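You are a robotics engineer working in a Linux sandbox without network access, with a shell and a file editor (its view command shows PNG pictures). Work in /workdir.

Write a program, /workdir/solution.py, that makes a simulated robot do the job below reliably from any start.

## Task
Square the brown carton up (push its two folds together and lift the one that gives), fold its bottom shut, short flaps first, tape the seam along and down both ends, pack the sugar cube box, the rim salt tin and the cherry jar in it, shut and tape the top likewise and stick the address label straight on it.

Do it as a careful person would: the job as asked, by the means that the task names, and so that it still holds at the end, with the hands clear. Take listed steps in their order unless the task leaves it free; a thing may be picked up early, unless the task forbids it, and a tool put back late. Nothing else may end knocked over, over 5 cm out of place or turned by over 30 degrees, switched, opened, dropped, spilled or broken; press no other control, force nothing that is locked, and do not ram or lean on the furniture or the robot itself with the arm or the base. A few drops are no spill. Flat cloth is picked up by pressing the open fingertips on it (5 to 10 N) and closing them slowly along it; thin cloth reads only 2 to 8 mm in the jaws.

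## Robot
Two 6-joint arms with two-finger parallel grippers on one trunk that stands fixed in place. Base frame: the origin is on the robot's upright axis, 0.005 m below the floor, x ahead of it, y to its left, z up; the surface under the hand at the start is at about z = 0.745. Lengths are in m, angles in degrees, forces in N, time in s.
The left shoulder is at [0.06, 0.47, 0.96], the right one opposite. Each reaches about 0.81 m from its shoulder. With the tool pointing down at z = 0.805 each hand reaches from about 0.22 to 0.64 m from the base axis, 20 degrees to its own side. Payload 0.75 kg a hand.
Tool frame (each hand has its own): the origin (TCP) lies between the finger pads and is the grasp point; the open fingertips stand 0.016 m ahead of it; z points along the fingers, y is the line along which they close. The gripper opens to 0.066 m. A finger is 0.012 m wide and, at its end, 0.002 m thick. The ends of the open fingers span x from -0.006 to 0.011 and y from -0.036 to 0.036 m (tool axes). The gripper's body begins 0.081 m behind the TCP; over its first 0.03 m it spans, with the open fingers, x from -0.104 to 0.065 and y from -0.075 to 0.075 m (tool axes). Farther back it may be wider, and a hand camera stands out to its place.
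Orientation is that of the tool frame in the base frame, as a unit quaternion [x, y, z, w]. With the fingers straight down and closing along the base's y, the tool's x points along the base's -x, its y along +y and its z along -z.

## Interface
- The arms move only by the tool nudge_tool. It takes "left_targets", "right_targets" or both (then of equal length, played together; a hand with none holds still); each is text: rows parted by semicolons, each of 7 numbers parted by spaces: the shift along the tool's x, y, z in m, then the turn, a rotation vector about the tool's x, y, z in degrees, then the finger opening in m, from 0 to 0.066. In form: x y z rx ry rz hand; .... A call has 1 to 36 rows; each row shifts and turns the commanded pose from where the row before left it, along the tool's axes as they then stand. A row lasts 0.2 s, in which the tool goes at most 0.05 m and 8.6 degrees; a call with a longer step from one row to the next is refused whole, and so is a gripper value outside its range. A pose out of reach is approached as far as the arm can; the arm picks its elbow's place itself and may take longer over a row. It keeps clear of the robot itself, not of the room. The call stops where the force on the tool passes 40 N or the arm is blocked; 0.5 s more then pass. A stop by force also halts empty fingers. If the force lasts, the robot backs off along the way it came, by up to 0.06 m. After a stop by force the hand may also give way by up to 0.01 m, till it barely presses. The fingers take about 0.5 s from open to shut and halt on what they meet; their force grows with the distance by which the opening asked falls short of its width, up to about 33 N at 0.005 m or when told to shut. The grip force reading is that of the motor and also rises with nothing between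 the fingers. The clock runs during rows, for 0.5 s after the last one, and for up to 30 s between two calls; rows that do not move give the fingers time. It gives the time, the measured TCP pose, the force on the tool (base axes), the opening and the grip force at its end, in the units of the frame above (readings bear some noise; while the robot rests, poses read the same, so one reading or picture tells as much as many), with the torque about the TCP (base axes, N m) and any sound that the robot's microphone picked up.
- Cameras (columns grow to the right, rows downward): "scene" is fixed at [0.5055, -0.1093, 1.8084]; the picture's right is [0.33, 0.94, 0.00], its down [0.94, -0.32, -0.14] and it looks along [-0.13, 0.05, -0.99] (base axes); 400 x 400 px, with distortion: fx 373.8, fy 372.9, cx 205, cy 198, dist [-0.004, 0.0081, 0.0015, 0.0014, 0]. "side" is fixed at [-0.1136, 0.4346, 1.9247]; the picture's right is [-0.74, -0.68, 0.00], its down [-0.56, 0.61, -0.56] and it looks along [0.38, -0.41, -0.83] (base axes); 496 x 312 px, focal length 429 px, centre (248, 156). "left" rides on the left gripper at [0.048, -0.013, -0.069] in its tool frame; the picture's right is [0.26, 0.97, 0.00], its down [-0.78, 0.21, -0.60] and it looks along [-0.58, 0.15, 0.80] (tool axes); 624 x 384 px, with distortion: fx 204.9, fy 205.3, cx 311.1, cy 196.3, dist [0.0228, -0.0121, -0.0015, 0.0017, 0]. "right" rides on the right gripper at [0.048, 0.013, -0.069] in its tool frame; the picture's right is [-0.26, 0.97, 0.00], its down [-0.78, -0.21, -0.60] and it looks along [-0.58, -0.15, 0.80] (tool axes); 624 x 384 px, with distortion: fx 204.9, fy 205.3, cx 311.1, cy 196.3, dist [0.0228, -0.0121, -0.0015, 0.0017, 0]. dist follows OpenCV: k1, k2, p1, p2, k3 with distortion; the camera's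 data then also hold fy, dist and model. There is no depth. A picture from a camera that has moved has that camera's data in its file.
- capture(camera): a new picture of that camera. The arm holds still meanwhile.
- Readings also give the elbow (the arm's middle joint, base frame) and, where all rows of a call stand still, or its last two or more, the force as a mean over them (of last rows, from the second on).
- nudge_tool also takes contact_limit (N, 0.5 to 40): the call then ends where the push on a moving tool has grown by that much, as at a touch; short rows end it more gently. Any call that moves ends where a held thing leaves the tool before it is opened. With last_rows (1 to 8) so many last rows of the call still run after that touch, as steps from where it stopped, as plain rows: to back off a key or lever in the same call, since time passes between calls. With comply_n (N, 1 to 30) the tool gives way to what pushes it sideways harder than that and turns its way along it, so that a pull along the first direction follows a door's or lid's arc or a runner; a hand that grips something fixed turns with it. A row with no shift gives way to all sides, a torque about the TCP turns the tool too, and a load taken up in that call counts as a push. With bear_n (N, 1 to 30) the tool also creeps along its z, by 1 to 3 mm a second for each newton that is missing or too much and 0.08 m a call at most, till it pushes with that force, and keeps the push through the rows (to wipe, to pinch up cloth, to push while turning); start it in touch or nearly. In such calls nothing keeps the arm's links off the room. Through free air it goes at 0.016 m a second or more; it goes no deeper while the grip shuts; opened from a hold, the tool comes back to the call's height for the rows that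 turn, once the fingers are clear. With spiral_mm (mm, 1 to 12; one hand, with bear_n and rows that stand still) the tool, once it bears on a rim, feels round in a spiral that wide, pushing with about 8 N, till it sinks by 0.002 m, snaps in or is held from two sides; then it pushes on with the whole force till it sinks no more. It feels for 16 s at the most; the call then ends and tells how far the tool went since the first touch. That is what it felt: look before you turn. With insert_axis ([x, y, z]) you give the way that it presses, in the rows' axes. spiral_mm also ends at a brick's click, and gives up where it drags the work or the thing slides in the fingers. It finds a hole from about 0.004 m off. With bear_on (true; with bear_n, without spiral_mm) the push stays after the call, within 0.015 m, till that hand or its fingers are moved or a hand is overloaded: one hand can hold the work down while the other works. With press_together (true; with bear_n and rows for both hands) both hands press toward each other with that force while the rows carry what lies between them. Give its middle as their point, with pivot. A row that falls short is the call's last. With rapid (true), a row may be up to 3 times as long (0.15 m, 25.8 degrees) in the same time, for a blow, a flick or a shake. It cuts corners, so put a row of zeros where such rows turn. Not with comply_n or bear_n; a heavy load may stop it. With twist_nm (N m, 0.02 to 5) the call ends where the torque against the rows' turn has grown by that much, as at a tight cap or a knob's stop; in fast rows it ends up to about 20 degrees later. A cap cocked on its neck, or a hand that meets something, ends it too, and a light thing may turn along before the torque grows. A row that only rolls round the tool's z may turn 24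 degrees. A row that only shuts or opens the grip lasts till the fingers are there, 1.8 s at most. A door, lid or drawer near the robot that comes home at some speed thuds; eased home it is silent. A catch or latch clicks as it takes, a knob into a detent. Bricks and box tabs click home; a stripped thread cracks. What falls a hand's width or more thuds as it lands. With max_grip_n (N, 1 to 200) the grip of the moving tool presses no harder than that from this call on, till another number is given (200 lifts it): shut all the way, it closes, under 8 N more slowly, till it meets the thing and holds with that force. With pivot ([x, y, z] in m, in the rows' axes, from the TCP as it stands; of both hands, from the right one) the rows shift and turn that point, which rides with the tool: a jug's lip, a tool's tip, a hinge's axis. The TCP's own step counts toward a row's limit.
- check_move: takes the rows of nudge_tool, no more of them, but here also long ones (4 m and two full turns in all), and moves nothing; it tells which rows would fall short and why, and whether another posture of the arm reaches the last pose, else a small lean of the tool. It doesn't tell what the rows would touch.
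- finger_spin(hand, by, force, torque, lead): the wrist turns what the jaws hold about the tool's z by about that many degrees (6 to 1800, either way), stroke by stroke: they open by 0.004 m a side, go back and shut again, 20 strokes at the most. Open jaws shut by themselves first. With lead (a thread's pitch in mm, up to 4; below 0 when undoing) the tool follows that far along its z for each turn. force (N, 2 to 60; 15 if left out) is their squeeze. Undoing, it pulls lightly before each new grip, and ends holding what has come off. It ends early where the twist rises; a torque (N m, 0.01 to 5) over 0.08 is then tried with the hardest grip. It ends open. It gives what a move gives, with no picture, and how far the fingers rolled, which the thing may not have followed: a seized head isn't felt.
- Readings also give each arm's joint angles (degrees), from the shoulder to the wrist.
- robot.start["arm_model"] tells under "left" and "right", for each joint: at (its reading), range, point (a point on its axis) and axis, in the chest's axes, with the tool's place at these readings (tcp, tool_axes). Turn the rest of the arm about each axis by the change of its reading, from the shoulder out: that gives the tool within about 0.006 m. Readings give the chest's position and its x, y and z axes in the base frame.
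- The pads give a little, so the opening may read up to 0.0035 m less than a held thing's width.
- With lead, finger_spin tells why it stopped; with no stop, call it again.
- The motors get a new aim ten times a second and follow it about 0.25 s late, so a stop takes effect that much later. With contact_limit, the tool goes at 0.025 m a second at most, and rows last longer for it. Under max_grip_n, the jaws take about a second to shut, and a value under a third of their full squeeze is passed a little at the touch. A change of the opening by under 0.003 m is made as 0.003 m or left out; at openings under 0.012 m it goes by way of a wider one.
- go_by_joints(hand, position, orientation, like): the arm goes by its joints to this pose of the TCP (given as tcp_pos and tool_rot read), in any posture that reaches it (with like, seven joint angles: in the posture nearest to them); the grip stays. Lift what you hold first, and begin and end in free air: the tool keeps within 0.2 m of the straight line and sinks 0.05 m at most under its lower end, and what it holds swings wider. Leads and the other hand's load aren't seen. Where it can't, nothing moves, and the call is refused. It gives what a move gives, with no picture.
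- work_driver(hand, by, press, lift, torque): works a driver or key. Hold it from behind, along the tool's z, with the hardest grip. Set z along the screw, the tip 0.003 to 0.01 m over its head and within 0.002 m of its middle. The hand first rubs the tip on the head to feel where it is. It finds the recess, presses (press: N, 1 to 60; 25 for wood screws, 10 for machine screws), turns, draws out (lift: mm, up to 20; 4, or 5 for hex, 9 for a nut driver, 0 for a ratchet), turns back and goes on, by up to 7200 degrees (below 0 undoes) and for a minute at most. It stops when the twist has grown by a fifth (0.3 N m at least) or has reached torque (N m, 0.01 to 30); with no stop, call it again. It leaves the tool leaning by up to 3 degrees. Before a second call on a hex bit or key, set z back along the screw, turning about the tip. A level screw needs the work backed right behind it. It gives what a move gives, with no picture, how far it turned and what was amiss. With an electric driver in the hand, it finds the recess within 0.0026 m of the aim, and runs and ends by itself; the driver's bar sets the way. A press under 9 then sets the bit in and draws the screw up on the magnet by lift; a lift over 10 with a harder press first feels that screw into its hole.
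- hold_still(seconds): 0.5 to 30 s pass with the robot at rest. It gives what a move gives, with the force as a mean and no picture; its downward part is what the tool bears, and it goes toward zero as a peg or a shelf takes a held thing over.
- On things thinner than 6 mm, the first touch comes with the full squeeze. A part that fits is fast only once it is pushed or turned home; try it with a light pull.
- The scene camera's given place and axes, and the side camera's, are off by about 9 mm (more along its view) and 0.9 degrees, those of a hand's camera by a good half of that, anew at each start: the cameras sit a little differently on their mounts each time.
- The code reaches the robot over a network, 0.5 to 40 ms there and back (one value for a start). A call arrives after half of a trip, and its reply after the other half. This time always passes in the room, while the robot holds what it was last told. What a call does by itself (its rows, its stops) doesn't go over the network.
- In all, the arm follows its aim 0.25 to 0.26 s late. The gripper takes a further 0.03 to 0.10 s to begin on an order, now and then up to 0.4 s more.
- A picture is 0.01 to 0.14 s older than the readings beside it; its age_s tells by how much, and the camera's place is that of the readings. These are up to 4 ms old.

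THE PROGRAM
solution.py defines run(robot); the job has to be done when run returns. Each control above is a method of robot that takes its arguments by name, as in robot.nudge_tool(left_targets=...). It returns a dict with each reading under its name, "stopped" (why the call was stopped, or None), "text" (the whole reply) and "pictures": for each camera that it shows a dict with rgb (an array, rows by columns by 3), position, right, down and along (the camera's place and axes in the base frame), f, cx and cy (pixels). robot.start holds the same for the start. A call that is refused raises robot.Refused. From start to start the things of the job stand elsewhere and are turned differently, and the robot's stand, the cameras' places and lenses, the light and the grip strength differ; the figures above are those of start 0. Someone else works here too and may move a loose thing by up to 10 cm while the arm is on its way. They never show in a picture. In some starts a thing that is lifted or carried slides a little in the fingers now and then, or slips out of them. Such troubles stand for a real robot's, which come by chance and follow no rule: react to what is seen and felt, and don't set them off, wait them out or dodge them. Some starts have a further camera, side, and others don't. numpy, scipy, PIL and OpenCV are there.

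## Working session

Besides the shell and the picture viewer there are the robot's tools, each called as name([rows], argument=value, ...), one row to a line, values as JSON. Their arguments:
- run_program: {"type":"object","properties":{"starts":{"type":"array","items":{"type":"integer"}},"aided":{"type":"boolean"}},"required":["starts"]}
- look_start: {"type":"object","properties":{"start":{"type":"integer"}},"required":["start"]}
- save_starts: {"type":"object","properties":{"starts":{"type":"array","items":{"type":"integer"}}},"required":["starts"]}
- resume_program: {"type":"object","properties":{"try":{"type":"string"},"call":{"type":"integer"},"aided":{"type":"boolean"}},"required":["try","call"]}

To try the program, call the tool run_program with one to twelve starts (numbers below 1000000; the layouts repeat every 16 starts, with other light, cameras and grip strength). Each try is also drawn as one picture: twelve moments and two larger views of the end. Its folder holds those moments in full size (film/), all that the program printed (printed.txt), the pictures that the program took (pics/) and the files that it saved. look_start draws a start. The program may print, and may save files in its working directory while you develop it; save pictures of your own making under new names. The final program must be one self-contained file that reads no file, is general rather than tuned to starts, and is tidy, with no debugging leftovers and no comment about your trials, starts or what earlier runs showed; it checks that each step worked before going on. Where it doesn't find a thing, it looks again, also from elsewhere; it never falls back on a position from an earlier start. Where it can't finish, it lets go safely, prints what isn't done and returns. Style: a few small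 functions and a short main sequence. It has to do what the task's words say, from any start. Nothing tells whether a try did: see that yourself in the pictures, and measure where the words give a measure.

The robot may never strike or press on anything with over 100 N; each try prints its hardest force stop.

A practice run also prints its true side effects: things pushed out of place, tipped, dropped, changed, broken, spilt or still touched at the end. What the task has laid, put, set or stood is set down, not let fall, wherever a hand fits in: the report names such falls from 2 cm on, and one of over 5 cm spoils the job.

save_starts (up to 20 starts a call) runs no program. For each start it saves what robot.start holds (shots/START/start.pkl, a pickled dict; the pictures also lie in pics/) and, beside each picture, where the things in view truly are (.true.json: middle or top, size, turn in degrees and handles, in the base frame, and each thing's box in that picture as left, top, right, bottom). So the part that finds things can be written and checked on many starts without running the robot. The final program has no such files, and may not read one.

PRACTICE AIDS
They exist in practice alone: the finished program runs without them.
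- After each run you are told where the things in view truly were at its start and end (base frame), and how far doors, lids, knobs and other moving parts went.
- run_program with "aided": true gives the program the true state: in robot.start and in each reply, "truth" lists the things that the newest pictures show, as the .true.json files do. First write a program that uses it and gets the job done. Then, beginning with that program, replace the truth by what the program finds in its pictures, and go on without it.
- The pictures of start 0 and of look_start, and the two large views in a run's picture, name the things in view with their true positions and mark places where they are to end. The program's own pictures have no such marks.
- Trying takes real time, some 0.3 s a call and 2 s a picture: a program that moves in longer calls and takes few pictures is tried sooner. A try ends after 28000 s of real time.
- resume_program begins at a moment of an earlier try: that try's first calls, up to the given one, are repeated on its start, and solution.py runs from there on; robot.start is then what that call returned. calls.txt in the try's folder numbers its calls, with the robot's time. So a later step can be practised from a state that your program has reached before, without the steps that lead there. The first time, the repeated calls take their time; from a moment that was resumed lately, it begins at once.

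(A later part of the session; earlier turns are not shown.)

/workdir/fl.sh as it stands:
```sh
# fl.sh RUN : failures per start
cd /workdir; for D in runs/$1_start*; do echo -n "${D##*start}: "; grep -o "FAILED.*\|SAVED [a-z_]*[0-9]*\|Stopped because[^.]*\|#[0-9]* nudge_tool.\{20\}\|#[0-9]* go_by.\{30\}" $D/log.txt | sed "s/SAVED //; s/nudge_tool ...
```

run_program(starts=[244,246,249,236,253,254,255,256,259,264,266,263], aided=true)

```text
start 244: the program ran to its end; ended at 1462 s after 805 calls; force stops 0; side effects: none; picture: runs/135_start244/film.png
truly, at the start (base frame, m): brown carton middle [0.401, -0.137, 0.743], turned -88.0 degrees; sugar cube box middle [0.337, 0.19, 0.758], turned 133.0 degrees; brown carton inside top [0.352, -0.138, 0.829], turned -88.0 degrees; rim salt tin middle [0.296, 0.061, 0.758], turned 123.0 degrees; cherry jar middle [0.429, 0.044, 0.771], turned 159.0 degrees; address label middle [0.541, 0.134, 0.816], turned -113.0 degrees; brown carton left bottom flap middle [0.305, -0.105, 0.75], turned to 0.0 degrees (shut 90.0, open 0.0); brown carton front bottom flap middle [0.303, -0.14, 0.743], turned to 0.0 degrees (shut 90.0, open 0.0); label feeder middle [0.565, 0.124, 0.778], turned -113.0 degrees; brown carton left wall middle [0.4, -0.102, 0.75], turned to 2.0 degrees (shut 90.0, open 0.0); brown carton left top flap middle [0.495, -0.099, 0.75], turned to 0.0 degrees (shut 90.0, open 0.0); brown carton back bottom flap middle [0.308, -0.31, 0.753], turned to 0.0 degrees (shut 90.0, open 0.0); brown carton back wall middle [0.406, -0.307, 0.753], turned to 178.0 degrees (shut 90.0, open 0.0); brown carton front top flap middle [0.5, -0.134, 0.743], turned to 0.0 degrees (shut 90.0, open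 0.0); brown carton right bottom flap middle [0.312, -0.345, 0.746], turned to -0.0 degrees (shut 90.0, open 0.0); brown carton right wall middle [0.407, -0.342, 0.746], turned to 2.0 degrees (shut 90.0, open 0.0)
truly, at the end (base frame, m): brown carton middle [0.463, -0.147, 0.798], turned -53.0 degrees; address label middle [0.414, -0.16, 0.856], turned -140.0 degrees; brown carton back top flap middle [0.356, -0.222, 0.854], turned to 90.1 degrees (shut 90.0, open 0.0); brown carton right top flap middle [0.441, -0.259, 0.85], turned to 89.9 degrees (shut 90.0, open 0.0); brown carton back wall middle [0.321, -0.248, 0.798], turned to 88.0 degrees (shut 90.0, open 0.0)
truly, parts that move: brown carton left bottom flap turns from 90 (shut) to 0 (open) degrees: 0 at the start, 0 to 108.8 on the way, 89.7 at the end; brown carton front bottom flap turns from 90 (shut) to 0 (open) degrees: 0 at the start, -0.1 to 90.3 on the way, 90 at the end; brown carton left wall turns from 90 (shut) to 0 (open) degrees: 2 at the start, 2 to 135 on the way, 92 at the end; brown carton left top flap turns from 90 (shut) to 0 (open) degrees: 0 at the start, 0 to 109.6 on the way, 89.9 at the end; brown carton back bottom flap turns from 90 (shut) to 0 (open) degrees: 0 at the start, -0.5 to 90.3 on the way, 90 at the end; brown carton back wall turns from 90 (shut) to 0 (open) degrees: 178 at the start, 45 to 178 on the way, 88 at the end; brown carton front top flap turns from 90 (shut) to 0 (open) degrees: 0 at the start, 0 to 90.3 on the way, 90.2 at the end; brown carton right bottom flap turns from 90 (shut) to 0 (open) degrees: -0 at the start, -0 to 107.9 on the way, 89.7 at the end

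start 246: the program ran to its end; ended at 1687 s after 933 calls; force stops 0; side effects: none; picture: runs/135_start246/film.png
truly, at the start (base frame, m): brown carton middle [0.332, -0.089, 0.749], turned -99.0 degrees; sugar cube box middle [0.272, 0.153, 0.764], turned -134.0 degrees; brown carton inside top [0.283, -0.082, 0.835], turned -99.0 degrees; rim salt tin middle [0.368, 0.335, 0.764], turned 2.0 degrees; cherry jar middle [0.362, 0.087, 0.777], turned 25.0 degrees; address label middle [0.496, 0.126, 0.822], turned -114.0 degrees; brown carton left wall middle [0.338, -0.055, 0.755], turned to 2.0 degrees (shut 90.0, open 0.0); brown carton left top flap middle [0.431, -0.069, 0.755], turned to 0.0 degrees (shut 90.0, open 0.0); brown carton front top flap middle [0.43, -0.105, 0.749], turned to 0.0 degrees (shut 90.0, open 0.0); brown carton left bottom flap middle [0.244, -0.04, 0.755], turned to 0.0 degrees (shut 90.0, open 0.0); brown carton front bottom flap middle [0.235, -0.074, 0.749], turned to 0.0 degrees (shut 90.0, open 0.0); brown carton back wall middle [0.306, -0.257, 0.758], turned to 178.0 degrees (shut 90.0, open 0.0); brown carton back top flap middle [0.404, -0.272, 0.758], turned to 0.0 degrees (shut 90.0, open 0.0); brown carton back bottom flap middle [0.208, -0.242, 0.758], turned to 0.0 degrees (shut 90.0, open 0.0); brown carton right wall middle [0.301, -0.292, 0.752], turned to 2.0 degrees (shut 90.0, open 0.0); brown carton right top flap middle [0.395, -0.307, 0.752], turned to -0.0 degrees (shut 90.0, open 0.0)
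truly, at the end (base frame, m): brown carton middle [0.428, -0.124, 0.804], turned -48.0 degrees; address label middle [0.383, -0.147, 0.862], turned -135.0 degrees; brown carton back top flap middle [0.328, -0.208, 0.86], turned to 90.1 degrees (shut 90.0, open 0.0); red tape gun middle [0.304, -0.587, 0.776], turned 19.0 degrees; brown carton right top flap middle [0.416, -0.238, 0.856], turned to 90.0 degrees (shut 90.0, open 0.0); brown carton back wall middle [0.296, -0.237, 0.804], turned to 88.3 degrees (shut 90.0, open 0.0); brown carton right wall middle [0.444, -0.271, 0.804], turned to 91.7 degrees (shut 90.0, open 0.0)
truly, parts that move: brown carton left wall turns from 90 (shut) to 0 (open) degrees: 2 at the start, 2 to 135 on the way, 91.7 at the end; brown carton left top flap turns from 90 (shut) to 0 (open) degrees: 0 at the start, 0 to 108 on the way, 90 at the end; brown carton front top flap turns from 90 (shut) to 0 (open) degrees: 0 at the start, 0 to 90.3 on the way, 90.3 at the end; brown carton left bottom flap turns from 90 (shut) to 0 (open) degrees: 0 at the start, 0 to 108.9 on the way, 89.7 at the end; brown carton front bottom flap turns from 90 (shut) to 0 (open) degrees: 0 at the start, 0 to 90.3 on the way, 90 at the end; brown carton back wall turns from 90 (shut) to 0 (open) degrees: 178 at the start, 45 to 178 on the way, 88.3 at the end; brown carton back top flap turns from 90 (shut) to 0 (open) degrees: 0 at the start, 0 to 90.3 on the way, 90.1 at the end; brown carton back bottom flap turns from 90 (shut) to 0 (open) degrees: 0 at the start, -0.2 to 90.3 on the way, 90 at the end

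start 249: the program ran to its end; ended at 474 s after 265 calls; force stops 1, the hardest at 40 N; side effects: none; picture: runs/135_start249/film.png
truly, at the start (base frame, m): brown carton middle [0.3, -0.178, 0.748], turned -92.0 degrees; sugar cube box middle [0.401, 0.028, 0.763], turned -36.0 degrees; brown carton inside top [0.25, -0.176, 0.835], turned -92.0 degrees; rim salt tin middle [0.372, 0.239, 0.763], turned 69.0 degrees; cherry jar middle [0.399, 0.152, 0.776], turned 46.0 degrees; address label middle [0.538, 0.048, 0.822], turned -91.0 degrees; brown carton left top flap middle [0.396, -0.145, 0.755], turned to 0.0 degrees (shut 90.0, open 0.0); brown carton front top flap middle [0.399, -0.18, 0.748], turned to 0.0 degrees (shut 90.0, open 0.0); brown carton left wall middle [0.301, -0.143, 0.755], turned to 2.0 degrees (shut 90.0, open 0.0); brown carton back top flap middle [0.394, -0.35, 0.758], turned to 0.0 degrees (shut 90.0, open 0.0); brown carton back wall middle [0.295, -0.347, 0.758], turned to 178.0 degrees (shut 90.0, open 0.0); label feeder middle [0.564, 0.047, 0.784], turned -91.0 degrees; brown carton left bottom flap middle [0.206, -0.14, 0.755], turned to 0.0 degrees (shut 90.0, open 0.0); brown carton front bottom flap middle [0.201, -0.175, 0.748], turned to 0.0 degrees (shut 90.0, open 0.0); brown carton back bottom flap middle [0.196, -0.345, 0.758], turned to 0.0 degrees (shut 90.0, open 0.0); leaflet middle [0.739, -0.26, 0.879], turned -96.0 degrees
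truly, at the end (base frame, m): brown carton middle [0.479, -0.29, 0.748], turned -102.0 degrees; sugar cube box middle [0.401, 0.028, 0.763], turned -36.0 degrees; rim salt tin middle [0.372, 0.239, 0.763], turned 69.0 degrees; cherry jar middle [0.399, 0.152, 0.776], turned 46.0 degrees; address label middle [0.538, 0.048, 0.822], turned -91.0 degrees; brown carton back bottom flap middle [0.37, -0.326, 0.913], turned to -0.7 degrees (shut 90.0, open 0.0); brown carton back wall middle [0.467, -0.346, 0.912], turned to 109.7 degrees (shut 90.0, open 0.0); brown carton right bottom flap middle [0.354, -0.417, 0.829], turned to -0.0 degrees (shut 90.0, open 0.0); brown carton right wall middle [0.447, -0.437, 0.83], turned to 70.3 degrees (shut 90.0, open 0.0); brown carton back top flap middle [0.563, -0.367, 0.912], turned to 0.3 degrees (shut 90.0, open 0.0); brown carton right top flap middle [0.54, -0.457, 0.83], turned to 0.8 degrees (shut 90.0, open 0.0); red tape gun middle [0.368, -0.639, 0.775], turned -10.0 degrees
truly, parts that move: brown carton left top flap turns from 90 (shut) to 0 (open) degrees: 0 at the start, 0 to 0 on the way, 0 at the end; brown carton front top flap turns from 90 (shut) to 0 (open) degrees: 0 at the start, 0 to 4.2 on the way, 1.2 at the end; brown carton left wall turns from 90 (shut) to 0 (open) degrees: 2 at the start, 2 to 135 on the way, 70.3 at the end; brown carton back top flap turns from 90 (shut) to 0 (open) degrees: 0 at the start, 0 to 0.3 on the way, 0.3 at the end; brown carton back wall turns from 90 (shut) to 0 (open) degrees: 178 at the start, 45 to 178 on the way, 109.7 at the end; brown carton left bottom flap turns from 90 (shut) to 0 (open) degrees: 0 at the start, 0 to 16.2 on the way, 3.6 at the end; brown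 carton front bottom flap turns from 90 (shut) to 0 (open) degrees: 0 at the start, 0 to 1.2 on the way, 1 at the end; brown carton back bottom flap turns from 90 (shut) to 0 (open) degrees: 0 at the start, -4.4 to 0 on the way, -0.7 at the end

start 236: the program ran to its end; ended at 1460 s after 802 calls; force stops 0; side effects: none; picture: runs/135_start236/film.png
truly, at the start (base frame, m): brown carton middle [0.382, -0.264, 0.736], turned -102.0 degrees; sugar cube box middle [0.381, 0.129, 0.751], turned -148.0 degrees; brown carton inside top [0.334, -0.254, 0.823], turned -102.0 degrees; rim salt tin middle [0.513, 0.12, 0.751], turned 7.0 degrees; cherry jar middle [0.453, 0.032, 0.764], turned 77.0 degrees; address label middle [0.54, -0.016, 0.81], turned -102.0 degrees; brown carton left wall middle [0.389, -0.23, 0.743], turned to 2.0 degrees (shut 90.0, open 0.0); brown carton left bottom flap middle [0.296, -0.211, 0.743], turned to 0.0 degrees (shut 90.0, open 0.0); brown carton front bottom flap middle [0.285, -0.244, 0.736], turned to 0.0 degrees (shut 90.0, open 0.0); brown carton left top flap middle [0.482, -0.249, 0.743], turned to 0.0 degrees (shut 90.0, open 0.0); brown carton front top flap middle [0.479, -0.284, 0.736], turned to 0.0 degrees (shut 90.0, open 0.0); brown carton back wall middle [0.348, -0.431, 0.746], turned to 178.0 degrees (shut 90.0, open 0.0); brown carton back bottom flap middle [0.251, -0.411, 0.746], turned to 0.0 degrees (shut 90.0, open 0.0); label feeder middle [0.566, -0.021, 0.772], turned -102.0 degrees; brown carton back top flap middle [0.445, -0.451, 0.746], turned to 0.0 degrees (shut 90.0, open 0.0); leaflet middle [0.736, -0.424, 0.867], turned -102.0 degrees
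truly, at the end (base frame, m): brown carton middle [0.443, -0.139, 0.792], turned -40.0 degrees; address label middle [0.4, -0.166, 0.849], turned -130.0 degrees; brown carton back top flap middle [0.355, -0.235, 0.847], turned to 90.1 degrees (shut 90.0, open 0.0); brown carton right top flap middle [0.446, -0.253, 0.844], turned to 89.8 degrees (shut 90.0, open 0.0); brown carton back wall middle [0.327, -0.268, 0.792], turned to 88.3 degrees (shut 90.0, open 0.0); brown carton right wall middle [0.478, -0.282, 0.792], turned to 91.7 degrees (shut 90.0, open 0.0); brown carton front top flap middle [0.415, -0.171, 0.847], turned to 90.1 degrees (shut 90.0, open 0.0)
truly, parts that move: brown carton left wall turns from 90 (shut) to 0 (open) degrees: 2 at the start, 2 to 135 on the way, 91.7 at the end; brown carton left bottom flap turns from 90 (shut) to 0 (open) degrees: 0 at the start, 0 to 104.2 on the way, 89.8 at the end; brown carton front bottom flap turns from 90 (shut) to 0 (open) degrees: 0 at the start, 0 to 90.3 on the way, 90 at the end; brown carton left top flap turns from 90 (shut) to 0 (open) degrees: 0 at the start, 0 to 104.1 on the way, 89.8 at the end; brown carton front top flap turns from 90 (shut) to 0 (open) degrees: 0 at the start, -0.4 to 90.3 on the way, 90.1 at the end; brown carton back wall turns from 90 (shut) to 0 (open) degrees: 178 at the start, 45 to 178 on the way, 88.3 at the end; brown carton back bottom flap turns from 90 (shut) to 0 (open) degrees: 0 at the start, -0.1 to 90.3 on the way, 90 at the end; brown carton back top flap turns from 90 (shut) to 0 (open) degrees: 0 at the start, -0.5 to 90.3 on the way, 90.1 at the end

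start 253: the program ran to its end; ended at 1661 s after 910 calls; force stops 4, the hardest at 40 N; side effects: none; picture: runs/135_start253/film.png
truly, at the start (base frame, m): brown carton middle [0.393, -0.155, 0.747], turned -94.0 degrees; sugar cube box middle [0.305, 0.096, 0.762], turned -94.0 degrees; brown carton inside top [0.344, -0.152, 0.833], turned -94.0 degrees; rim salt tin middle [0.392, 0.019, 0.762], turned 4.0 degrees; cherry jar middle [0.341, 0.19, 0.775], turned -159.0 degrees; address label middle [0.516, 0.112, 0.82], turned -94.0 degrees; label feeder middle [0.542, 0.111, 0.782], turned -94.0 degrees; brown carton back wall middle [0.382, -0.325, 0.756], turned to 178.0 degrees (shut 90.0, open 0.0); brown carton left wall middle [0.395, -0.12, 0.753], turned to 2.0 degrees (shut 90.0, open 0.0); brown carton front bottom flap middle [0.295, -0.148, 0.747], turned to 0.0 degrees (shut 90.0, open 0.0); brown carton back bottom flap middle [0.283, -0.318, 0.756], turned to 0.0 degrees (shut 90.0, open 0.0); brown carton left bottom flap middle [0.301, -0.114, 0.753], turned to 0.0 degrees (shut 90.0, open 0.0); brown carton right wall middle [0.379, -0.36, 0.75], turned to 2.0 degrees (shut 90.0, open 0.0); brown carton right bottom flap middle [0.285, -0.353, 0.75], turned to -0.0 degrees (shut 90.0, open 0.0); brown carton front top flap middle [0.492, -0.162, 0.747], turned to 0.0 degrees (shut 90.0, open 0.0); brown carton back top flap middle [0.48, -0.331, 0.756], turned to 0.0 degrees (shut 90.0, open 0.0)
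truly, at the end (base frame, m): brown carton middle [0.496, -0.113, 0.802], turned -46.0 degrees; address label middle [0.455, -0.132, 0.86], turned -136.0 degrees; brown carton back top flap middle [0.398, -0.199, 0.858], turned to 90.1 degrees (shut 90.0, open 0.0); brown carton right top flap middle [0.487, -0.227, 0.854], turned to 89.9 degrees (shut 90.0, open 0.0); red tape gun middle [0.385, -0.59, 0.774], turned 6.0 degrees; brown carton back wall middle [0.367, -0.229, 0.802], turned to 88.1 degrees (shut 90.0, open 0.0); brown carton right wall middle [0.516, -0.259, 0.802], turned to 91.9 degrees (shut 90.0, open 0.0)
truly, parts that move: brown carton back wall turns from 90 (shut) to 0 (open) degrees: 178 at the start, 45 to 178 on the way, 88.1 at the end; brown carton left wall turns from 90 (shut) to 0 (open) degrees: 2 at the start, 2 to 135 on the way, 91.9 at the end; brown carton front bottom flap turns from 90 (shut) to 0 (open) degrees: 0 at the start, -0.1 to 90.3 on the way, 90 at the end; brown carton back bottom flap turns from 90 (shut) to 0 (open) degrees: 0 at the start, -0.3 to 90.3 on the way, 90 at the end; brown carton left bottom flap turns from 90 (shut) to 0 (open) degrees: 0 at the start, -0.5 to 107.7 on the way, 89.7 at the end; brown carton right wall turns from 90 (shut) to 0 (open) degrees: 2 at the start, 2 to 135 on the way, 91.9 at the end; brown carton right bottom flap turns from 90 (shut) to 0 (open) degrees: -0 at the start, -0 to 109.5 on the way, 89.7 at the end; brown carton front top flap turns from 90 (shut) to 0 (open) degrees: 0 at the start, -0.4 to 90.3 on the way, 90.2 at the end

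start 254: the program ran to its end; ended at 1611 s after 935 calls; force stops 0; side effects: gift gun on the floor; picture: runs/135_start254/film.png
truly, at the start (base frame, m): brown carton middle [0.339, -0.093, 0.744], turned -91.0 degrees; sugar cube box middle [0.24, 0.155, 0.759], turned -91.0 degrees; brown carton inside top [0.289, -0.091, 0.83], turned -91.0 degrees; rim salt tin middle [0.388, 0.073, 0.759], turned -108.0 degrees; cherry jar middle [0.471, 0.057, 0.772], turned 162.0 degrees; address label middle [0.451, 0.18, 0.817], turned -91.0 degrees; brown carton back wall middle [0.335, -0.263, 0.754], turned to 178.0 degrees (shut 90.0, open 0.0); brown carton back top flap middle [0.433, -0.265, 0.754], turned to 0.0 degrees (shut 90.0, open 0.0); brown carton front top flap middle [0.438, -0.095, 0.744], turned to 0.0 degrees (shut 90.0, open 0.0); brown carton left wall middle [0.34, -0.058, 0.751], turned to 2.0 degrees (shut 90.0, open 0.0); brown carton left top flap middle [0.435, -0.06, 0.751], turned to 0.0 degrees (shut 90.0, open 0.0); brown carton back bottom flap middle [0.236, -0.26, 0.754], turned to 0.0 degrees (shut 90.0, open 0.0); brown carton front bottom flap middle [0.24, -0.09, 0.744], turned to 0.0 degrees (shut 90.0, open 0.0); brown carton left bottom flap middle [0.245, -0.055, 0.751], turned to 0.0 degrees (shut 90.0, open 0.0); label feeder middle [0.477, 0.179, 0.779], turned -91.0 degrees; leaflet middle [0.715, -0.187, 0.875], turned -91.0 degrees
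truly, at the end (base frame, m): brown carton middle [0.463, -0.149, 0.799], turned -53.0 degrees; sugar cube box middle [0.394, -0.201, 0.766], turned 126.0 degrees; cherry jar middle [0.444, -0.272, 0.779], turned 103.0 degrees; address label middle [0.451, 0.18, 0.817], turned -91.0 degrees; brown carton back top flap middle [0.349, -0.229, 0.881], turned to 52.9 degrees (shut 90.0, open 0.0); brown carton right top flap middle [0.441, -0.261, 0.852], turned to 88.8 degrees (shut 90.0, open 0.0)
truly, parts that move: brown carton back wall turns from 90 (shut) to 0 (open) degrees: 178 at the start, 45 to 178 on the way, 88.3 at the end; brown carton back top flap turns from 90 (shut) to 0 (open) degrees: 0 at the start, -0.3 to 90.3 on the way, 52.9 at the end; brown carton front top flap turns from 90 (shut) to 0 (open) degrees: 0 at the start, -0.6 to 90.3 on the way, 52.9 at the end; brown carton left wall turns from 90 (shut) to 0 (open) degrees: 2 at the start, 2 to 135 on the way, 91.7 at the end; brown carton left top flap turns from 90 (shut) to 0 (open) degrees: 0 at the start, 0 to 107.1 on the way, 88.8 at the end; brown carton back bottom flap turns from 90 (shut) to 0 (open) degrees: 0 at the start, -0.6 to 90.3 on the way, 90 at the end; brown carton front bottom flap turns from 90 (shut) to 0 (open) degrees: 0 at the start, -0.3 to 90.3 on the way, 90 at the end; brown carton left bottom flap turns from 90 (shut) to 0 (open) degrees: 0 at the start, 0 to 110.8 on the way, 89.7 at the end

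start 255: the program ran to its end; ended at 1534 s after 826 calls; force stops 0; side effects: none; picture: runs/135_start255/film.png
truly, at the start (base frame, m): brown carton middle [0.3, -0.109, 0.732], turned -97.0 degrees; sugar cube box middle [0.459, 0.177, 0.747], turned 112.0 degrees; brown carton inside top [0.251, -0.103, 0.819], turned -97.0 degrees; rim salt tin middle [0.473, 0.035, 0.747], turned -62.0 degrees; cherry jar middle [0.317, 0.14, 0.76], turned 146.0 degrees; address label middle [0.563, 0.171, 0.805], turned -109.0 degrees; brown carton left wall middle [0.305, -0.074, 0.739], turned to 2.0 degrees (shut 90.0, open 0.0); brown carton left top flap middle [0.399, -0.086, 0.739], turned to 0.0 degrees (shut 90.0, open 0.0); brown carton front top flap middle [0.398, -0.121, 0.732], turned to 0.0 degrees (shut 90.0, open 0.0); brown carton left bottom flap middle [0.21, -0.063, 0.739], turned to 0.0 degrees (shut 90.0, open 0.0); brown carton front bottom flap middle [0.202, -0.097, 0.732], turned to 0.0 degrees (shut 90.0, open 0.0); brown carton back wall middle [0.28, -0.278, 0.742], turned to 178.0 degrees (shut 90.0, open 0.0); brown carton back top flap middle [0.378, -0.29, 0.742], turned to 0.0 degrees (shut 90.0, open 0.0); label feeder middle [0.588, 0.162, 0.768], turned -109.0 degrees; brown carton back bottom flap middle [0.182, -0.266, 0.742], turned to 0.0 degrees (shut 90.0, open 0.0)
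truly, at the end (base frame, m): brown carton middle [0.495, -0.115, 0.788], turned -45.0 degrees; address label middle [0.449, -0.137, 0.845], turned -134.0 degrees; red tape gun middle [0.356, -0.516, 0.759], turned -6.0 degrees; brown carton back top flap middle [0.398, -0.203, 0.843], turned to 90.1 degrees (shut 90.0, open 0.0); brown carton right top flap middle [0.488, -0.229, 0.839], turned to 89.9 degrees (shut 90.0, open 0.0)
truly, parts that move: brown carton left wall turns from 90 (shut) to 0 (open) degrees: 2 at the start, 2 to 135 on the way, 91.9 at the end; brown carton left top flap turns from 90 (shut) to 0 (open) degrees: 0 at the start, 0 to 102.8 on the way, 89.9 at the end; brown carton front top flap turns from 90 (shut) to 0 (open) degrees: 0 at the start, -0.7 to 90.3 on the way, 90.1 at the end; brown carton left bottom flap turns from 90 (shut) to 0 (open) degrees: 0 at the start, 0 to 105.7 on the way, 89.8 at the end; brown carton front bottom flap turns from 90 (shut) to 0 (open) degrees: 0 at the start, -0.1 to 90.3 on the way, 90 at the end; brown carton back wall turns from 90 (shut) to 0 (open) degrees: 178 at the start, 45 to 178 on the way, 88.1 at the end; brown carton back top flap turns from 90 (shut) to 0 (open) degrees: 0 at the start, 0 to 90.3 on the way, 90.1 at the end; brown carton back bottom flap turns from 90 (shut) to 0 (open) degrees: 0 at the start, 0 to 90.3 on the way, 90 at the end

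start 256: the program ran to its end; ended at 1632 s after 931 calls; force stops 4, the hardest at 40 N; side effects: gift cherries was dropped, not set down; cherry jar was let fall 7 cm into its place; picture: runs/135_start256/film.png
truly, at the start (base frame, m): brown carton middle [0.407, -0.194, 0.751], turned -92.0 degrees; sugar cube box middle [0.505, -0.037, 0.766], turned -11.0 degrees; brown carton inside top [0.357, -0.192, 0.838], turned -92.0 degrees; rim salt tin middle [0.382, 0.242, 0.766], turned -99.0 degrees; cherry jar middle [0.388, -0.016, 0.779], turned -57.0 degrees; address label middle [0.491, 0.12, 0.825], turned -92.0 degrees; label feeder middle [0.517, 0.12, 0.787], turned -92.0 degrees; brown carton left bottom flap middle [0.314, -0.155, 0.758], turned to 0.0 degrees (shut 90.0, open 0.0); brown carton front bottom flap middle [0.308, -0.19, 0.751], turned to 0.0 degrees (shut 90.0, open 0.0); brown carton left wall middle [0.408, -0.159, 0.758], turned to 2.0 degrees (shut 90.0, open 0.0); brown carton back bottom flap middle [0.301, -0.36, 0.761], turned to 0.0 degrees (shut 90.0, open 0.0); brown carton left top flap middle [0.503, -0.163, 0.758], turned to 0.0 degrees (shut 90.0, open 0.0); brown carton back wall middle [0.4, -0.364, 0.761], turned to 178.0 degrees (shut 90.0, open 0.0); brown carton right bottom flap middle [0.303, -0.395, 0.754], turned to -0.0 degrees (shut 90.0, open 0.0); brown carton front top flap middle [0.506, -0.199, 0.751], turned to 0.0 degrees (shut 90.0, open 0.0); brown carton right wall middle [0.398, -0.399, 0.754], turned to 2.0 degrees (shut 90.0, open 0.0)
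truly, at the end (base frame, m): brown carton middle [0.467, -0.203, 0.807], turned -84.0 degrees; sugar cube box middle [0.476, -0.003, 0.766], turned 19.0 degrees; brown carton inside top [0.381, -0.211, 0.757], turned -84.0 degrees; rim salt tin middle [0.372, -0.129, 0.774], turned 177.0 degrees; cherry jar middle [0.346, 0.102, 0.773], turned -129.0 degrees; address label middle [0.491, 0.12, 0.825], turned -92.0 degrees; brown carton right top flap middle [0.393, -0.33, 0.902], turned to -0.1 degrees (shut 90.0, open 0.0); red tape gun middle [0.412, -0.621, 0.778], turned 8.0 degrees; brown carton front top flap middle [0.467, -0.203, 0.906], turned to -0.3 degrees (shut 90.0, open 0.0); brown carton right wall middle [0.393, -0.33, 0.807], turned to 91.8 degrees (shut 90.0, open 0.0)
truly, parts that move: brown carton left bottom flap turns from 90 (shut) to 0 (open) degrees: 0 at the start, 0 to 109.2 on the way, 89.7 at the end; brown carton front bottom flap turns from 90 (shut) to 0 (open) degrees: 0 at the start, -0.3 to 90.3 on the way, 90 at the end; brown carton left wall turns from 90 (shut) to 0 (open) degrees: 2 at the start, 2 to 135 on the way, 91.8 at the end; brown carton back bottom flap turns from 90 (shut) to 0 (open) degrees: 0 at the start, -0.5 to 90.3 on the way, 90 at the end; brown carton left top flap turns from 90 (shut) to 0 (open) degrees: 0 at the start, 0 to 0.1 on the way, 0.1 at the end; brown carton back wall turns from 90 (shut) to 0 (open) degrees: 178 at the start, 45 to 178 on the way, 88.2 at the end; brown carton right bottom flap turns from 90 (shut) to 0 (open) degrees: -0 at the start, -0 to 107.4 on the way, 89.7 at the end; brown carton front top flap turns from 90 (shut) to 0 (open) degrees: 0 at the start, -0.3 to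 2.3 on the way, -0.3 at the end

start 259: the program ran to its end; ended at 1543 s after 792 calls; force stops 1, the hardest at 40 N; side effects: none; picture: runs/135_start259/film.png
truly, at the start (base frame, m): sugar cube box middle [0.329, 0.063, 0.756], turned 62.0 degrees; brown carton inside top [0.328, -0.18, 0.827], turned -68.0 degrees; rim salt tin middle [0.456, 0.11, 0.756], turned 39.0 degrees; cherry jar middle [0.566, 0.242, 0.769], turned 96.0 degrees; address label middle [0.573, 0.068, 0.814], turned -73.0 degrees; brown carton left wall middle [0.361, -0.129, 0.747], turned to 2.0 degrees (shut 90.0, open 0.0); brown carton left top flap middle [0.449, -0.094, 0.747], turned to 0.0 degrees (shut 90.0, open 0.0); brown carton left bottom flap middle [0.273, -0.164, 0.747], turned to 0.0 degrees (shut 90.0, open 0.0); brown carton front top flap middle [0.466, -0.125, 0.741], turned to 0.0 degrees (shut 90.0, open 0.0); brown carton front bottom flap middle [0.282, -0.198, 0.741], turned to 0.0 degrees (shut 90.0, open 0.0); brown carton back wall middle [0.437, -0.319, 0.75], turned to 178.0 degrees (shut 90.0, open 0.0); brown carton back top flap middle [0.529, -0.283, 0.75], turned to 0.0 degrees (shut 90.0, open 0.0); brown carton back bottom flap middle [0.345, -0.356, 0.75], turned to 0.0 degrees (shut 90.0, open 0.0); label feeder middle [0.597, 0.076, 0.776], turned -73.0 degrees; leaflet middle [0.762, -0.249, 0.871], turned -103.0 degrees
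truly, at the end (base frame, m): brown carton middle [0.455, -0.152, 0.796], turned -54.0 degrees; address label middle [0.41, -0.168, 0.854], turned -144.0 degrees; brown carton right top flap middle [0.431, -0.264, 0.848], turned to 89.9 degrees (shut 90.0, open 0.0); brown carton right wall middle [0.455, -0.299, 0.796], turned to 91.7 degrees (shut 90.0, open 0.0); brown carton back top flap middle [0.347, -0.224, 0.852], turned to 90.1 degrees (shut 90.0, open 0.0); red tape gun middle [0.48, -0.556, 0.768], turned -13.0 degrees; brown carton front top flap middle [0.42, -0.177, 0.852], turned to 90.2 degrees (shut 90.0, open 0.0); brown carton back wall middle [0.312, -0.25, 0.796], turned to 88.3 degrees (shut 90.0, open 0.0)
truly, parts that move: brown carton left wall turns from 90 (shut) to 0 (open) degrees: 2 at the start, 2 to 135 on the way, 91.7 at the end; brown carton left top flap turns from 90 (shut) to 0 (open) degrees: 0 at the start, 0 to 103.9 on the way, 89.9 at the end; brown carton left bottom flap turns from 90 (shut) to 0 (open) degrees: 0 at the start, 0 to 107.8 on the way, 89.7 at the end; brown carton front top flap turns from 90 (shut) to 0 (open) degrees: 0 at the start, -0.2 to 90.3 on the way, 90.2 at the end; brown carton front bottom flap turns from 90 (shut) to 0 (open) degrees: 0 at the start, 0 to 90.3 on the way, 90 at the end; brown carton back wall turns from 90 (shut) to 0 (open) degrees: 178 at the start, 45 to 178 on the way, 88.3 at the end; brown carton back top flap turns from 90 (shut) to 0 (open) degrees: 0 at the start, -0.1 to 90.3 on the way, 90.1 at the end; brown carton back bottom flap turns from 90 (shut) to 0 (open) degrees: 0 at the start, 0 to 90.3 on the way, 90 at the end

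start 264: the program ran to its end; ended at 1196 s after 716 calls; force stops 0; side effects: gift cherries was dropped, not set down; cherry jar was let fall 12 cm into its place; picture: runs/135_start264/film.png
truly, at the start (base frame, m): brown carton middle [0.444, -0.218, 0.736], turned -76.0 degrees; sugar cube box middle [0.275, 0.048, 0.751], turned 111.0 degrees; brown carton inside top [0.396, -0.23, 0.823], turned -76.0 degrees; rim salt tin middle [0.368, 0.016, 0.751], turned 179.0 degrees; cherry jar middle [0.333, 0.169, 0.764], turned -142.0 degrees; address label middle [0.481, 0.074, 0.809], turned -76.0 degrees; label feeder middle [0.506, 0.08, 0.772], turned -76.0 degrees; brown carton left bottom flap middle [0.344, -0.207, 0.743], turned to 0.0 degrees (shut 90.0, open 0.0); brown carton front bottom flap middle [0.348, -0.242, 0.736], turned to 0.0 degrees (shut 90.0, open 0.0); brown carton left wall middle [0.436, -0.184, 0.743], turned to 2.0 degrees (shut 90.0, open 0.0); brown carton back bottom flap middle [0.389, -0.407, 0.746], turned to 0.0 degrees (shut 90.0, open 0.0); brown carton back wall middle [0.485, -0.383, 0.746], turned to 178.0 degrees (shut 90.0, open 0.0); brown carton right bottom flap middle [0.401, -0.44, 0.739], turned to -0.0 degrees (shut 90.0, open 0.0); brown carton right wall middle [0.493, -0.417, 0.739], turned to 2.0 degrees (shut 90.0, open 0.0); brown carton left top flap middle [0.528, -0.161, 0.743], turned to 0.0 degrees (shut 90.0, open 0.0); brown carton front top flap middle [0.54, -0.195, 0.736], turned to 0.0 degrees (shut 90.0, open 0.0)
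truly, at the end (base frame, m): brown carton middle [0.488, -0.135, 0.792], turned -76.0 degrees; sugar cube box middle [0.408, -0.155, 0.758], turned -75.0 degrees; cherry jar middle [0.372, 0.123, 0.757], turned -149.0 degrees; address label middle [0.481, 0.074, 0.809], turned -76.0 degrees; brown carton right top flap middle [0.434, -0.272, 0.887], turned to -0.0 degrees (shut 90.0, open 0.0); red tape gun middle [0.572, -0.644, 0.763], turned 22.0 degrees
truly, parts that move: brown carton left bottom flap turns from 90 (shut) to 0 (open) degrees: 0 at the start, 0 to 108.2 on the way, 89.9 at the end; brown carton front bottom flap turns from 90 (shut) to 0 (open) degrees: 0 at the start, -0.2 to 90.3 on the way, 90.1 at the end; brown carton left wall turns from 90 (shut) to 0 (open) degrees: 2 at the start, 2 to 135 on the way, 91.9 at the end; brown carton back bottom flap turns from 90 (shut) to 0 (open) degrees: 0 at the start, -0.4 to 90.3 on the way, 90.1 at the end; brown carton back wall turns from 90 (shut) to 0 (open) degrees: 178 at the start, 45 to 178 on the way, 88.1 at the end; brown carton right bottom flap turns from 90 (shut) to 0 (open) degrees: -0 at the start, -0 to 108.8 on the way, 89.9 at the end; brown carton right wall turns from 90 (shut) to 0 (open) degrees: 2 at the start, 2 to 135 on the way, 91.9 at the end; brown carton left top flap turns from 90 (shut) to 0 (open) degrees: 0 at the start, 0 to 0 on the way, 0 at the end

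start 266: the program ran to its end; ended at 1790 s after 967 calls; force stops 0; side effects: none; picture: runs/135_start266/film.png
truly, at the start (base frame, m): brown carton middle [0.398, -0.239, 0.751], turned -73.0 degrees; sugar cube box middle [0.356, 0.085, 0.766], turned -98.0 degrees; brown carton inside top [0.351, -0.254, 0.838], turned -73.0 degrees; rim salt tin middle [0.383, -0.028, 0.766], turned -123.0 degrees; cherry jar middle [0.444, 0.162, 0.779], turned -133.0 degrees; address label middle [0.536, -0.019, 0.824], turned -85.0 degrees; label feeder middle [0.562, -0.016, 0.787], turned -85.0 degrees; brown carton left bottom flap middle [0.297, -0.234, 0.758], turned to 0.0 degrees (shut 90.0, open 0.0); brown carton left wall middle [0.387, -0.205, 0.758], turned to 2.0 degrees (shut 90.0, open 0.0); brown carton front bottom flap middle [0.304, -0.268, 0.751], turned to 0.0 degrees (shut 90.0, open 0.0); brown carton left top flap middle [0.478, -0.177, 0.758], turned to 0.0 degrees (shut 90.0, open 0.0); brown carton front top flap middle [0.492, -0.209, 0.751], turned to 0.0 degrees (shut 90.0, open 0.0); brown carton back bottom flap middle [0.354, -0.431, 0.761], turned to 0.0 degrees (shut 90.0, open 0.0); brown carton back wall middle [0.449, -0.401, 0.761], turned to 178.0 degrees (shut 90.0, open 0.0); brown carton right bottom flap middle [0.368, -0.463, 0.754], turned to -0.0 degrees (shut 90.0, open 0.0); brown carton right wall middle [0.459, -0.435, 0.754], turned to 2.0 degrees (shut 90.0, open 0.0)
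truly, at the end (base frame, m): brown carton middle [0.474, -0.204, 0.806], turned -49.0 degrees; address label middle [0.429, -0.223, 0.864], turned -139.0 degrees; brown carton right top flap middle [0.46, -0.317, 0.858], turned to 89.8 degrees (shut 90.0, open 0.0); brown carton back top flap middle [0.372, -0.285, 0.862], turned to 90.1 degrees (shut 90.0, open 0.0); brown carton back wall middle [0.34, -0.314, 0.807], turned to 88.0 degrees (shut 90.0, open 0.0); brown carton front top flap middle [0.441, -0.232, 0.862], turned to 90.1 degrees (shut 90.0, open 0.0); brown carton right wall middle [0.487, -0.35, 0.806], turned to 92.0 degrees (shut 90.0, open 0.0); brown carton left top flap middle [0.353, -0.201, 0.858], turned to 89.8 degrees (shut 90.0, open 0.0)
truly, parts that move: brown carton left bottom flap turns from 90 (shut) to 0 (open) degrees: 0 at the start, 0 to 108.9 on the way, 89.7 at the end; brown carton left wall turns from 90 (shut) to 0 (open) degrees: 2 at the start, 2 to 135 on the way, 92 at the end; brown carton front bottom flap turns from 90 (shut) to 0 (open) degrees: 0 at the start, 0 to 90.3 on the way, 90 at the end; brown carton left top flap turns from 90 (shut) to 0 (open) degrees: 0 at the start, 0 to 109 on the way, 89.8 at the end; brown carton front top flap turns from 90 (shut) to 0 (open) degrees: 0 at the start, 0 to 90.3 on the way, 90.1 at the end; brown carton back bottom flap turns from 90 (shut) to 0 (open) degrees: 0 at the start, 0 to 90.3 on the way, 90.1 at the end; brown carton back wall turns from 90 (shut) to 0 (open) degrees: 178 at the start, 45 to 178 on the way, 88 at the end; brown carton right bottom flap turns from 90 (shut) to 0 (open) degrees: -0 at the start, -0 to 104.7 on the way, 89.7 at the end

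start 263: the program ran to its end; ended at 1684 s after 901 calls; force stops 0; side effects: none; picture: runs/135_start263/film.png
truly, at the start (base frame, m): brown carton middle [0.26, -0.151, 0.742], turned -95.0 degrees; sugar cube box middle [0.337, 0.034, 0.757], turned 32.0 degrees; brown carton inside top [0.211, -0.146, 0.829], turned -95.0 degrees; rim salt tin middle [0.329, 0.149, 0.757], turned 19.0 degrees; cherry jar middle [0.441, -0.05, 0.77], turned -137.0 degrees; address label middle [0.537, 0.08, 0.815], turned -132.0 degrees; brown carton front top flap middle [0.359, -0.16, 0.742], turned to 0.0 degrees (shut 90.0, open 0.0); brown carton left top flap middle [0.358, -0.125, 0.749], turned to 0.0 degrees (shut 90.0, open 0.0); brown carton back top flap middle [0.343, -0.329, 0.752], turned to 0.0 degrees (shut 90.0, open 0.0); brown carton left wall middle [0.264, -0.116, 0.749], turned to 2.0 degrees (shut 90.0, open 0.0); brown carton back wall middle [0.244, -0.32, 0.752], turned to 178.0 degrees (shut 90.0, open 0.0); brown carton left bottom flap middle [0.169, -0.107, 0.749], turned to 0.0 degrees (shut 90.0, open 0.0); brown carton back bottom flap middle [0.146, -0.311, 0.752], turned to 0.0 degrees (shut 90.0, open 0.0); label feeder middle [0.556, 0.062, 0.778], turned -132.0 degrees; leaflet middle [0.642, -0.434, 0.873], turned -106.0 degrees
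truly, at the end (base frame, m): brown carton middle [0.463, -0.155, 0.798], turned -55.0 degrees; address label middle [0.419, -0.172, 0.855], turned -144.0 degrees; brown carton right top flap middle [0.438, -0.267, 0.849], turned to 90.0 degrees (shut 90.0, open 0.0); brown carton back top flap middle [0.354, -0.226, 0.853], turned to 90.1 degrees (shut 90.0, open 0.0); brown carton right wall middle [0.461, -0.303, 0.798], turned to 91.7 degrees (shut 90.0, open 0.0); brown carton back wall middle [0.319, -0.251, 0.798], turned to 88.3 degrees (shut 90.0, open 0.0); brown carton front top flap middle [0.428, -0.18, 0.853], turned to 90.3 degrees (shut 90.0, open 0.0)
truly, parts that move: brown carton front top flap turns from 90 (shut) to 0 (open) degrees: 0 at the start, -0.5 to 90.3 on the way, 90.3 at the end; brown carton left top flap turns from 90 (shut) to 0 (open) degrees: 0 at the start, 0 to 109.6 on the way, 90 at the end; brown carton back top flap turns from 90 (shut) to 0 (open) degrees: 0 at the start, 0 to 90.3 on the way, 90.1 at the end; brown carton left wall turns from 90 (shut) to 0 (open) degrees: 2 at the start, 2 to 135 on the way, 91.7 at the end; brown carton back wall turns from 90 (shut) to 0 (open) degrees: 178 at the start, 45 to 178 on the way, 88.3 at the end; brown carton left bottom flap turns from 90 (shut) to 0 (open) degrees: 0 at the start, 0 to 109.5 on the way, 89.8 at the end; brown carton back bottom flap turns from 90 (shut) to 0 (open) degrees: 0 at the start, -0.2 to 90.3 on the way, 90 at the end; brown carton front bottom flap turns from 90 (shut) to 0 (open) degrees: 0 at the start, -0.1 to 90.3 on the way, 90 at the end
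```

```bash
cd /workdir; W=130 sh fl.sh 135; cat lg.sh tr.sh; grep -h "carried roll" runs/135_*/log.txt | awk '{printf "%s ",$4}'
```

```text
236:  sq142 st172 cr206 pl233 shut267 tape340 up402 pack_one450 pack_one497 pack_one523 cr540 pl571 shut605 tape665 label768 return_gun

244:  sq140 st174 cr208 pl236 shut270 tape330 up424 #449 None right hand out pack_one476 pack_one523 pack_one570 cr587 pl618 shut652 ta

246:  sq141 st195 cr229 pl256 shut290 tape363 up422 FAILED the hand does not hold the sugar cube box [pack_one, pack, h, move_good, hol

249:  #120 stopped in row 3 (r FAILED the carton did not open [sq, require] fail149 FAILED there is no room to open the carton [sq, lay

253:  sq139 st170 cr204 pl230 shut264 tape336 up423 #456 stopped in row 3 (r #459 stopped in row 3 (r #462 stopped in row 3 (r #466 sto

254:  sq141 st173 cr207 pl234 shut268 #328 stopped in row 8 (r FAILED something has slipped out of the fingers [tape, put_back, descend

255:  sq149 st202 cr236 pl263 shut297 tape369 up430 pack_one477 pack_one504 FAILED the sugar cube box has been moved [pack_one, pack, h

256:  #73 stopped in row 4 (r #76 stopped in row 3 (r #80 stopped in row 3 (r #83 stopped in row 3 (r FAILED a move was cut short [sq, 

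259:  #78 stopped in row 4 (r sq106 st150 cr184 pl210 shut244 tape315 up372 pack_one419 pack_one474 pack_one521 cr566 pl594 shut628 tap

263:  sq184 st217 cr251 pl279 shut313 tape389 up491 #504 stopped in row 9 (l FAILED something has slipped out of the fingers [pack_one,

264:  sq138 st169 cr203 pl228 shut262 tape321 up378 FAILED the sugar cube box has been moved [pack_one, pack, h, move_good, reach_good,

266:  sq141 st193 cr227 pl253 shut287 tape348 up452 FAILED the hand does not hold the sugar cube box [pack_one, pack, h, move_good, hol

# lg.sh RUN from to : log between call numbers
cd /workdir; python3 - "$@" <<'P'
import sys,re,glob,os
r=glob.glob('runs/'+sys.argv[1].replace('_','_start'))[0]; a=int(sys.argv[2]) if len(sys.argv)>2 else 0; b=int(sys.argv[3]) if len(sys.argv)>3 else 99999; n=0
for l in open(r+'/log.txt'):
    m=re.search(r'(?:#|@ )(\d+)',l)
    if m: n=int(m[1])
    if not a<=n<=b or (os.environ.get('G') and not re.search(os.environ['G'],l)): continue
    l=re.sub(r' +',' ',l.strip()); l=re.sub(r'\b0\.','.',l).replace('[ ','[').replace('. ',' ').replace('.]',']').replace('carton(','(')
    l=re.sub(r'SAVED (\S+) @ \d+ (t \d+).*',r'=\1 \2',l); l=re.sub(r' \d+:(rip|snap)\S*','',l)
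    if l: print(l[:int(os.environ.get('W',230))])
P
cd /workdir; awk -v a=$2 -v b=$3 '$1>=a && $1<=b' runs/$1/trace.txt | grep -v "${V:-^$}" | sed 's/  */ /g; s/\[ /[/g; s/\. / /g; s/\.\]/]/g; s/ \]/]/g'
-0 0 -0 180 180 -180 -0 0 0 0 -180 -180 0 0 0 180 -180 -180 -0 0 -0 0 -180 180 180 -180 0 -0 -0 -180 180 180 180 -1 0 -0 -180 180 0 -0 -0 -0 -0 -0 -0 -0 180 -0 -0 -0 180 -180 180 180 -0 -0 0 -180 -180 -0 0 -0 180 -0 0 -0 180 180 -180 
```

```bash
cd /workdir && for k in 246 253 256 263 264 266; do echo "== $k"; G='FAILED|stopped in|left (jar|tin|box)|thud' W=170 sh lg.sh 135_$k 380 | head -12; done
```

```text
== 246
#439 left box [2  3] yaw 0 w 60.0 66.1
FAILED the hand does not hold the sugar cube box ['pack_one', 'pack', 'perform', 'h', 'move_good', 'holds', 'require']
FAILED the sugar cube box has been moved ['pack_one', 'pack', 'perform', 'h', 'move_good', 'reach_good', 'confirm']
#520 left box [1 -1 3] yaw 0 w 60.0 66.1
#542 left box [-3 -2 1] yaw -0 w 60.0 60.0
#562 nudge_tool stopped in row 6 (left hand): the held thing left the tool; the commanded pose is now the measured one
FAILED something has slipped out of the fingers ['pack_one', 'pack', 'move_away', 'perform', 'remove', 'h', 'move_good', 'move', 'move', 'play', 'play', 'require']
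#599 left tin [-1  3] yaw 4 w 64.1 66.1
#620 left tin [5 1 1] yaw 4 w 64.1 64.1
#647 left jar [1 5 1] yaw 24 w 64.1 60.3
== 253
#440 left box [-5  ] yaw 0 w 59.9 65.9
#456 nudge_tool stopped in row 3 (right hand): the force on the tool passed its limit at 40 N (the readings are from after the stop); the commanded pose is now the measur
#459 nudge_tool stopped in row 3 (right hand): the force on the tool passed its limit at 40 N (the readings are from after the stop); the commanded pose is now the measur
#462 nudge_tool stopped in row 3 (right hand): the force on the tool passed its limit at 40 N (the readings are from after the stop); the commanded pose is now the measur
#466 nudge_tool stopped in row 3 (right hand): the force on the tool passed its limit at 40 N (the readings are from after the stop); the commanded pose is now the measur
FAILED a move was cut short ['pack_one', 'pack', 'perform', 'h', 'move_good', 'move', 'move', 'play', 'play', 'require']
#506 left box [-2 -1 ] yaw 0 w 59.9 65.9
#527 left box [-3 1 -2] yaw -0 w 59.9 59.9
#553 left jar [-2 2 ] yaw -159 w 59.9 65.9
#574 left jar [-6  -2] yaw -157 w 59.9 59.7
#629 left tin [2 -1 -2] yaw 4 w 65.9 64.0
== 256
FAILED the carton does not slide to where there is room ['turn_upright', 'bring_carton']
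#684 left tin [-1 -3 2] yaw -99 w 63.6 65.7
#705 left tin [5 1 1] yaw -100 w 63.6 64.2
#725 nudge_tool stopped in row 9 (right hand): the held thing left the tool; the commanded pose is now the measured one
FAILED something has slipped out of the fingers ['pack_one', 'pack', 'perform', 'h', 'move_good', 'move', 'move', 'play', 'play', 'require']
FAILED the cherry jar is not to be seen ['pack_one', 'pack', 'perform', 'h', 'move_good', 'reach_good', 'confirm', 'find', 'require']
FAILED the cherry jar is not to be seen ['pack_one', 'pack', 'perform', 'h', 'move_good', 'reach_good', 'confirm', 'find', 'require']
FAILED the cherry jar is not to be seen ['pack_one', 'pack', 'perform', 'h', 'move_good', 'reach_good', 'confirm', 'find', 'require']
FAILED the cherry jar is not to be seen ['pack_one', 'pack', 'perform', 'h', 'move_good', 'reach_good', 'confirm', 'find', 'require']
== 263
#406 left box [8 -3 ] yaw 0 w 60.1 65.7
#427 left jar [7 5 ] yaw -97 w 59.5 65.7
#504 nudge_tool stopped in row 9 (left hand): the held thing left the tool; the commanded pose is now the measured one
FAILED something has slipped out of the fingers ['pack_one', 'pack', 'move_away', 'perform', 'remove', 'h', 'move_good', 'move', 'move', 'play', 'play', 'require']
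FAILED the sugar cube box has been moved ['pack_one', 'pack', 'move_away', 'perform', 'remove', 'h', 'move_good', 'reach_good', 'confirm']
#574 left box [4 4 -2] yaw 0 w 66.0 60.1
#600 left tin [6 -2 -2] yaw 18 w 66.0 64.2
#626 left jar [9 3 ] yaw -137 w 59.5 64.2
#647 left jar [4 5 -2] yaw -178 w 59.5 60.3
== 264
FAILED the sugar cube box has been moved ['pack_one', 'pack', 'perform', 'h', 'move_good', 'reach_good', 'confirm']
#446 left box [7  -4] yaw 1 w 60.2 65.8
#468 left box [1 4 -6] yaw 1 w 60.2 60.2
#494 left tin [- -5 -6] yaw 177 w 66.1 64.0
#515 nudge_tool stopped in row 7 (right hand): the held thing left the tool; the commanded pose is now the measured one heard: thud
FAILED something has slipped out of the fingers ['pack_one', 'pack', 'perform', 'h', 'move_good', 'move', 'move', 'play', 'play', 'require']
#518 err [ - -4] yaw .1 roll -180 tilt -.0 th 92 fl 89 89 90 90 | 0 0 0 1 515:thud
FAILED the cherry jar is not to be seen ['pack_one', 'pack', 'perform', 'h', 'move_good', 'reach_good', 'confirm', 'find', 'require']
FAILED the cherry jar is not to be seen ['pack_one', 'pack', 'perform', 'h', 'move_good', 'reach_good', 'confirm', 'find', 'require']
FAILED the cherry jar is not to be seen ['pack_one', 'pack', 'perform', 'h', 'move_good', 'reach_good', 'confirm', 'find', 'require']
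FAILED the cherry jar is not to be seen ['pack_one', 'pack', 'perform', 'h', 'move_good', 'reach_good', 'confirm', 'find', 'require']
== 266
#388 left tin [3 -2 -5] yaw -164 w 63.8 65.8
#469 left box [3 - -5] yaw 0 w 60.1 66.0
FAILED the hand does not hold the sugar cube box ['pack_one', 'pack', 'perform', 'h', 'move_good', 'holds', 'require']
FAILED the sugar cube box has been moved ['pack_one', 'pack', 'perform', 'h', 'move_good', 'reach_good', 'confirm']
#549 left box [4 -2 -5] yaw 0 w 60.1 65.6
#571 left box [8 4 -7] yaw -0 w 60.1 60.3
#597 left tin [2 -7 -7] yaw -165 w 66.0 63.8
#623 left jar [1 -1 -5] yaw -133 w 59.8 63.8
#645 left jar [ 6 -7] yaw -133 w 59.8 60.5
FAILED the label feeder has been moved ['label', 'perform', 'stick_label', 'confirm']
```

```bash
cd /workdir && G='FAILED|stopped in|gun|thud|shows' W=190 sh lg.sh 135_254 268 | head -50
```

```text
?room_to_tape 0s [(.384 -.181 -44) 118 0] room 15; ?take_gun 0s no; plan move_it_away 0s room 15 [(.408 -.531 8)]
plan remove 0s room 15 [shove_gun gun(.348 -.531 8) (.408 -.531 8) 90 0]
spot gun .72 (.349 -.529 8) [2 ] -1
spot gun .96 (.408 -.529 9) [1 2] 1
#292 gun believed [3 - 22] -18.5 true [3 -3 21] in -.6 out -18.6 w 21.8
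#299 gun believed [4 - 9] -22.6 true [4 -1 7] in -.8 out -23.0 w 21.7
#328 nudge_tool stopped in row 8 (right hand): the held thing left the tool; the commanded pose is now the measured one heard: thud, thud, thud
FAILED something has slipped out of the fingers ['tape', 'put_back', 'descend', 'play', 'play', 'require']
#331 err [- -3 -2] yaw .5 roll 0 tilt -.0 th 92 fl 90 90 90 90 | 0 ? 1 0 328:thud
shows 1.00
shows .07
FAILED the fingers have landed on something ['pack_one', 'pack', 'perform', 'h', 'move_good', 'settle', 'require']
FAILED the cherry jar has been moved ['pack_one', 'pack', 'perform', 'h', 'move_good', 'reach_good', 'confirm']
?room_to_tape 1s [(.394 -.198 -53) 118 0] room 6; ?take_gun 0s [gun(.408 -.529 9)] room 15; spot gun .00 NO
spot gun .04 NO
spot gun .05 NO
spot gun .05 NO
FAILED the tape gun is not to be seen ['tape', 'take_gun', 'confirm', 'find', 'require']
?room_to_tape 1s [(.393 -.198 -53) 118 0] room 6; ?take_gun 0s [gun(.408 -.529 9)] room 15; spot gun .00 NO
spot gun .04 NO
spot gun .05 NO
spot gun .05 NO
FAILED the tape gun is not to be seen ['tape', 'take_gun', 'confirm', 'find', 'require']
?room_to_tape 1s [(.394 -.198 -53) 118 0] room 6; ?take_gun 0s [gun(.408 -.529 9)] room 15; spot gun .00 NO
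spot gun .04 NO
spot gun .05 NO
spot gun .05 NO
FAILED the tape gun is not to be seen ['tape', 'take_gun', 'confirm', 'find', 'require']
?room_to_tape 1s [(.394 -.198 -53) 118 0] room 6; ?take_gun 0s [gun(.408 -.529 9)] room 15; spot gun .00 NO
spot gun .04 NO
spot gun .05 NO
spot gun .05 NO
FAILED the tape gun is not to be seen ['tape', 'take_gun', 'confirm', 'find', 'require']
?room_to_tape 0s [(.394 -.198 -53) 118 0] room 6; ?take_gun 0s [gun(.408 -.529 9)] room 15; spot gun .00 NO
spot gun .04 NO
spot gun .05 NO
spot gun .06 NO
FAILED the tape gun is not to be seen ['tape', 'take_gun', 'confirm', 'find', 'require']
Stopped because the tape gun is not to be seen Not done: tape the top, stick the label on, put the tape gun back.
```

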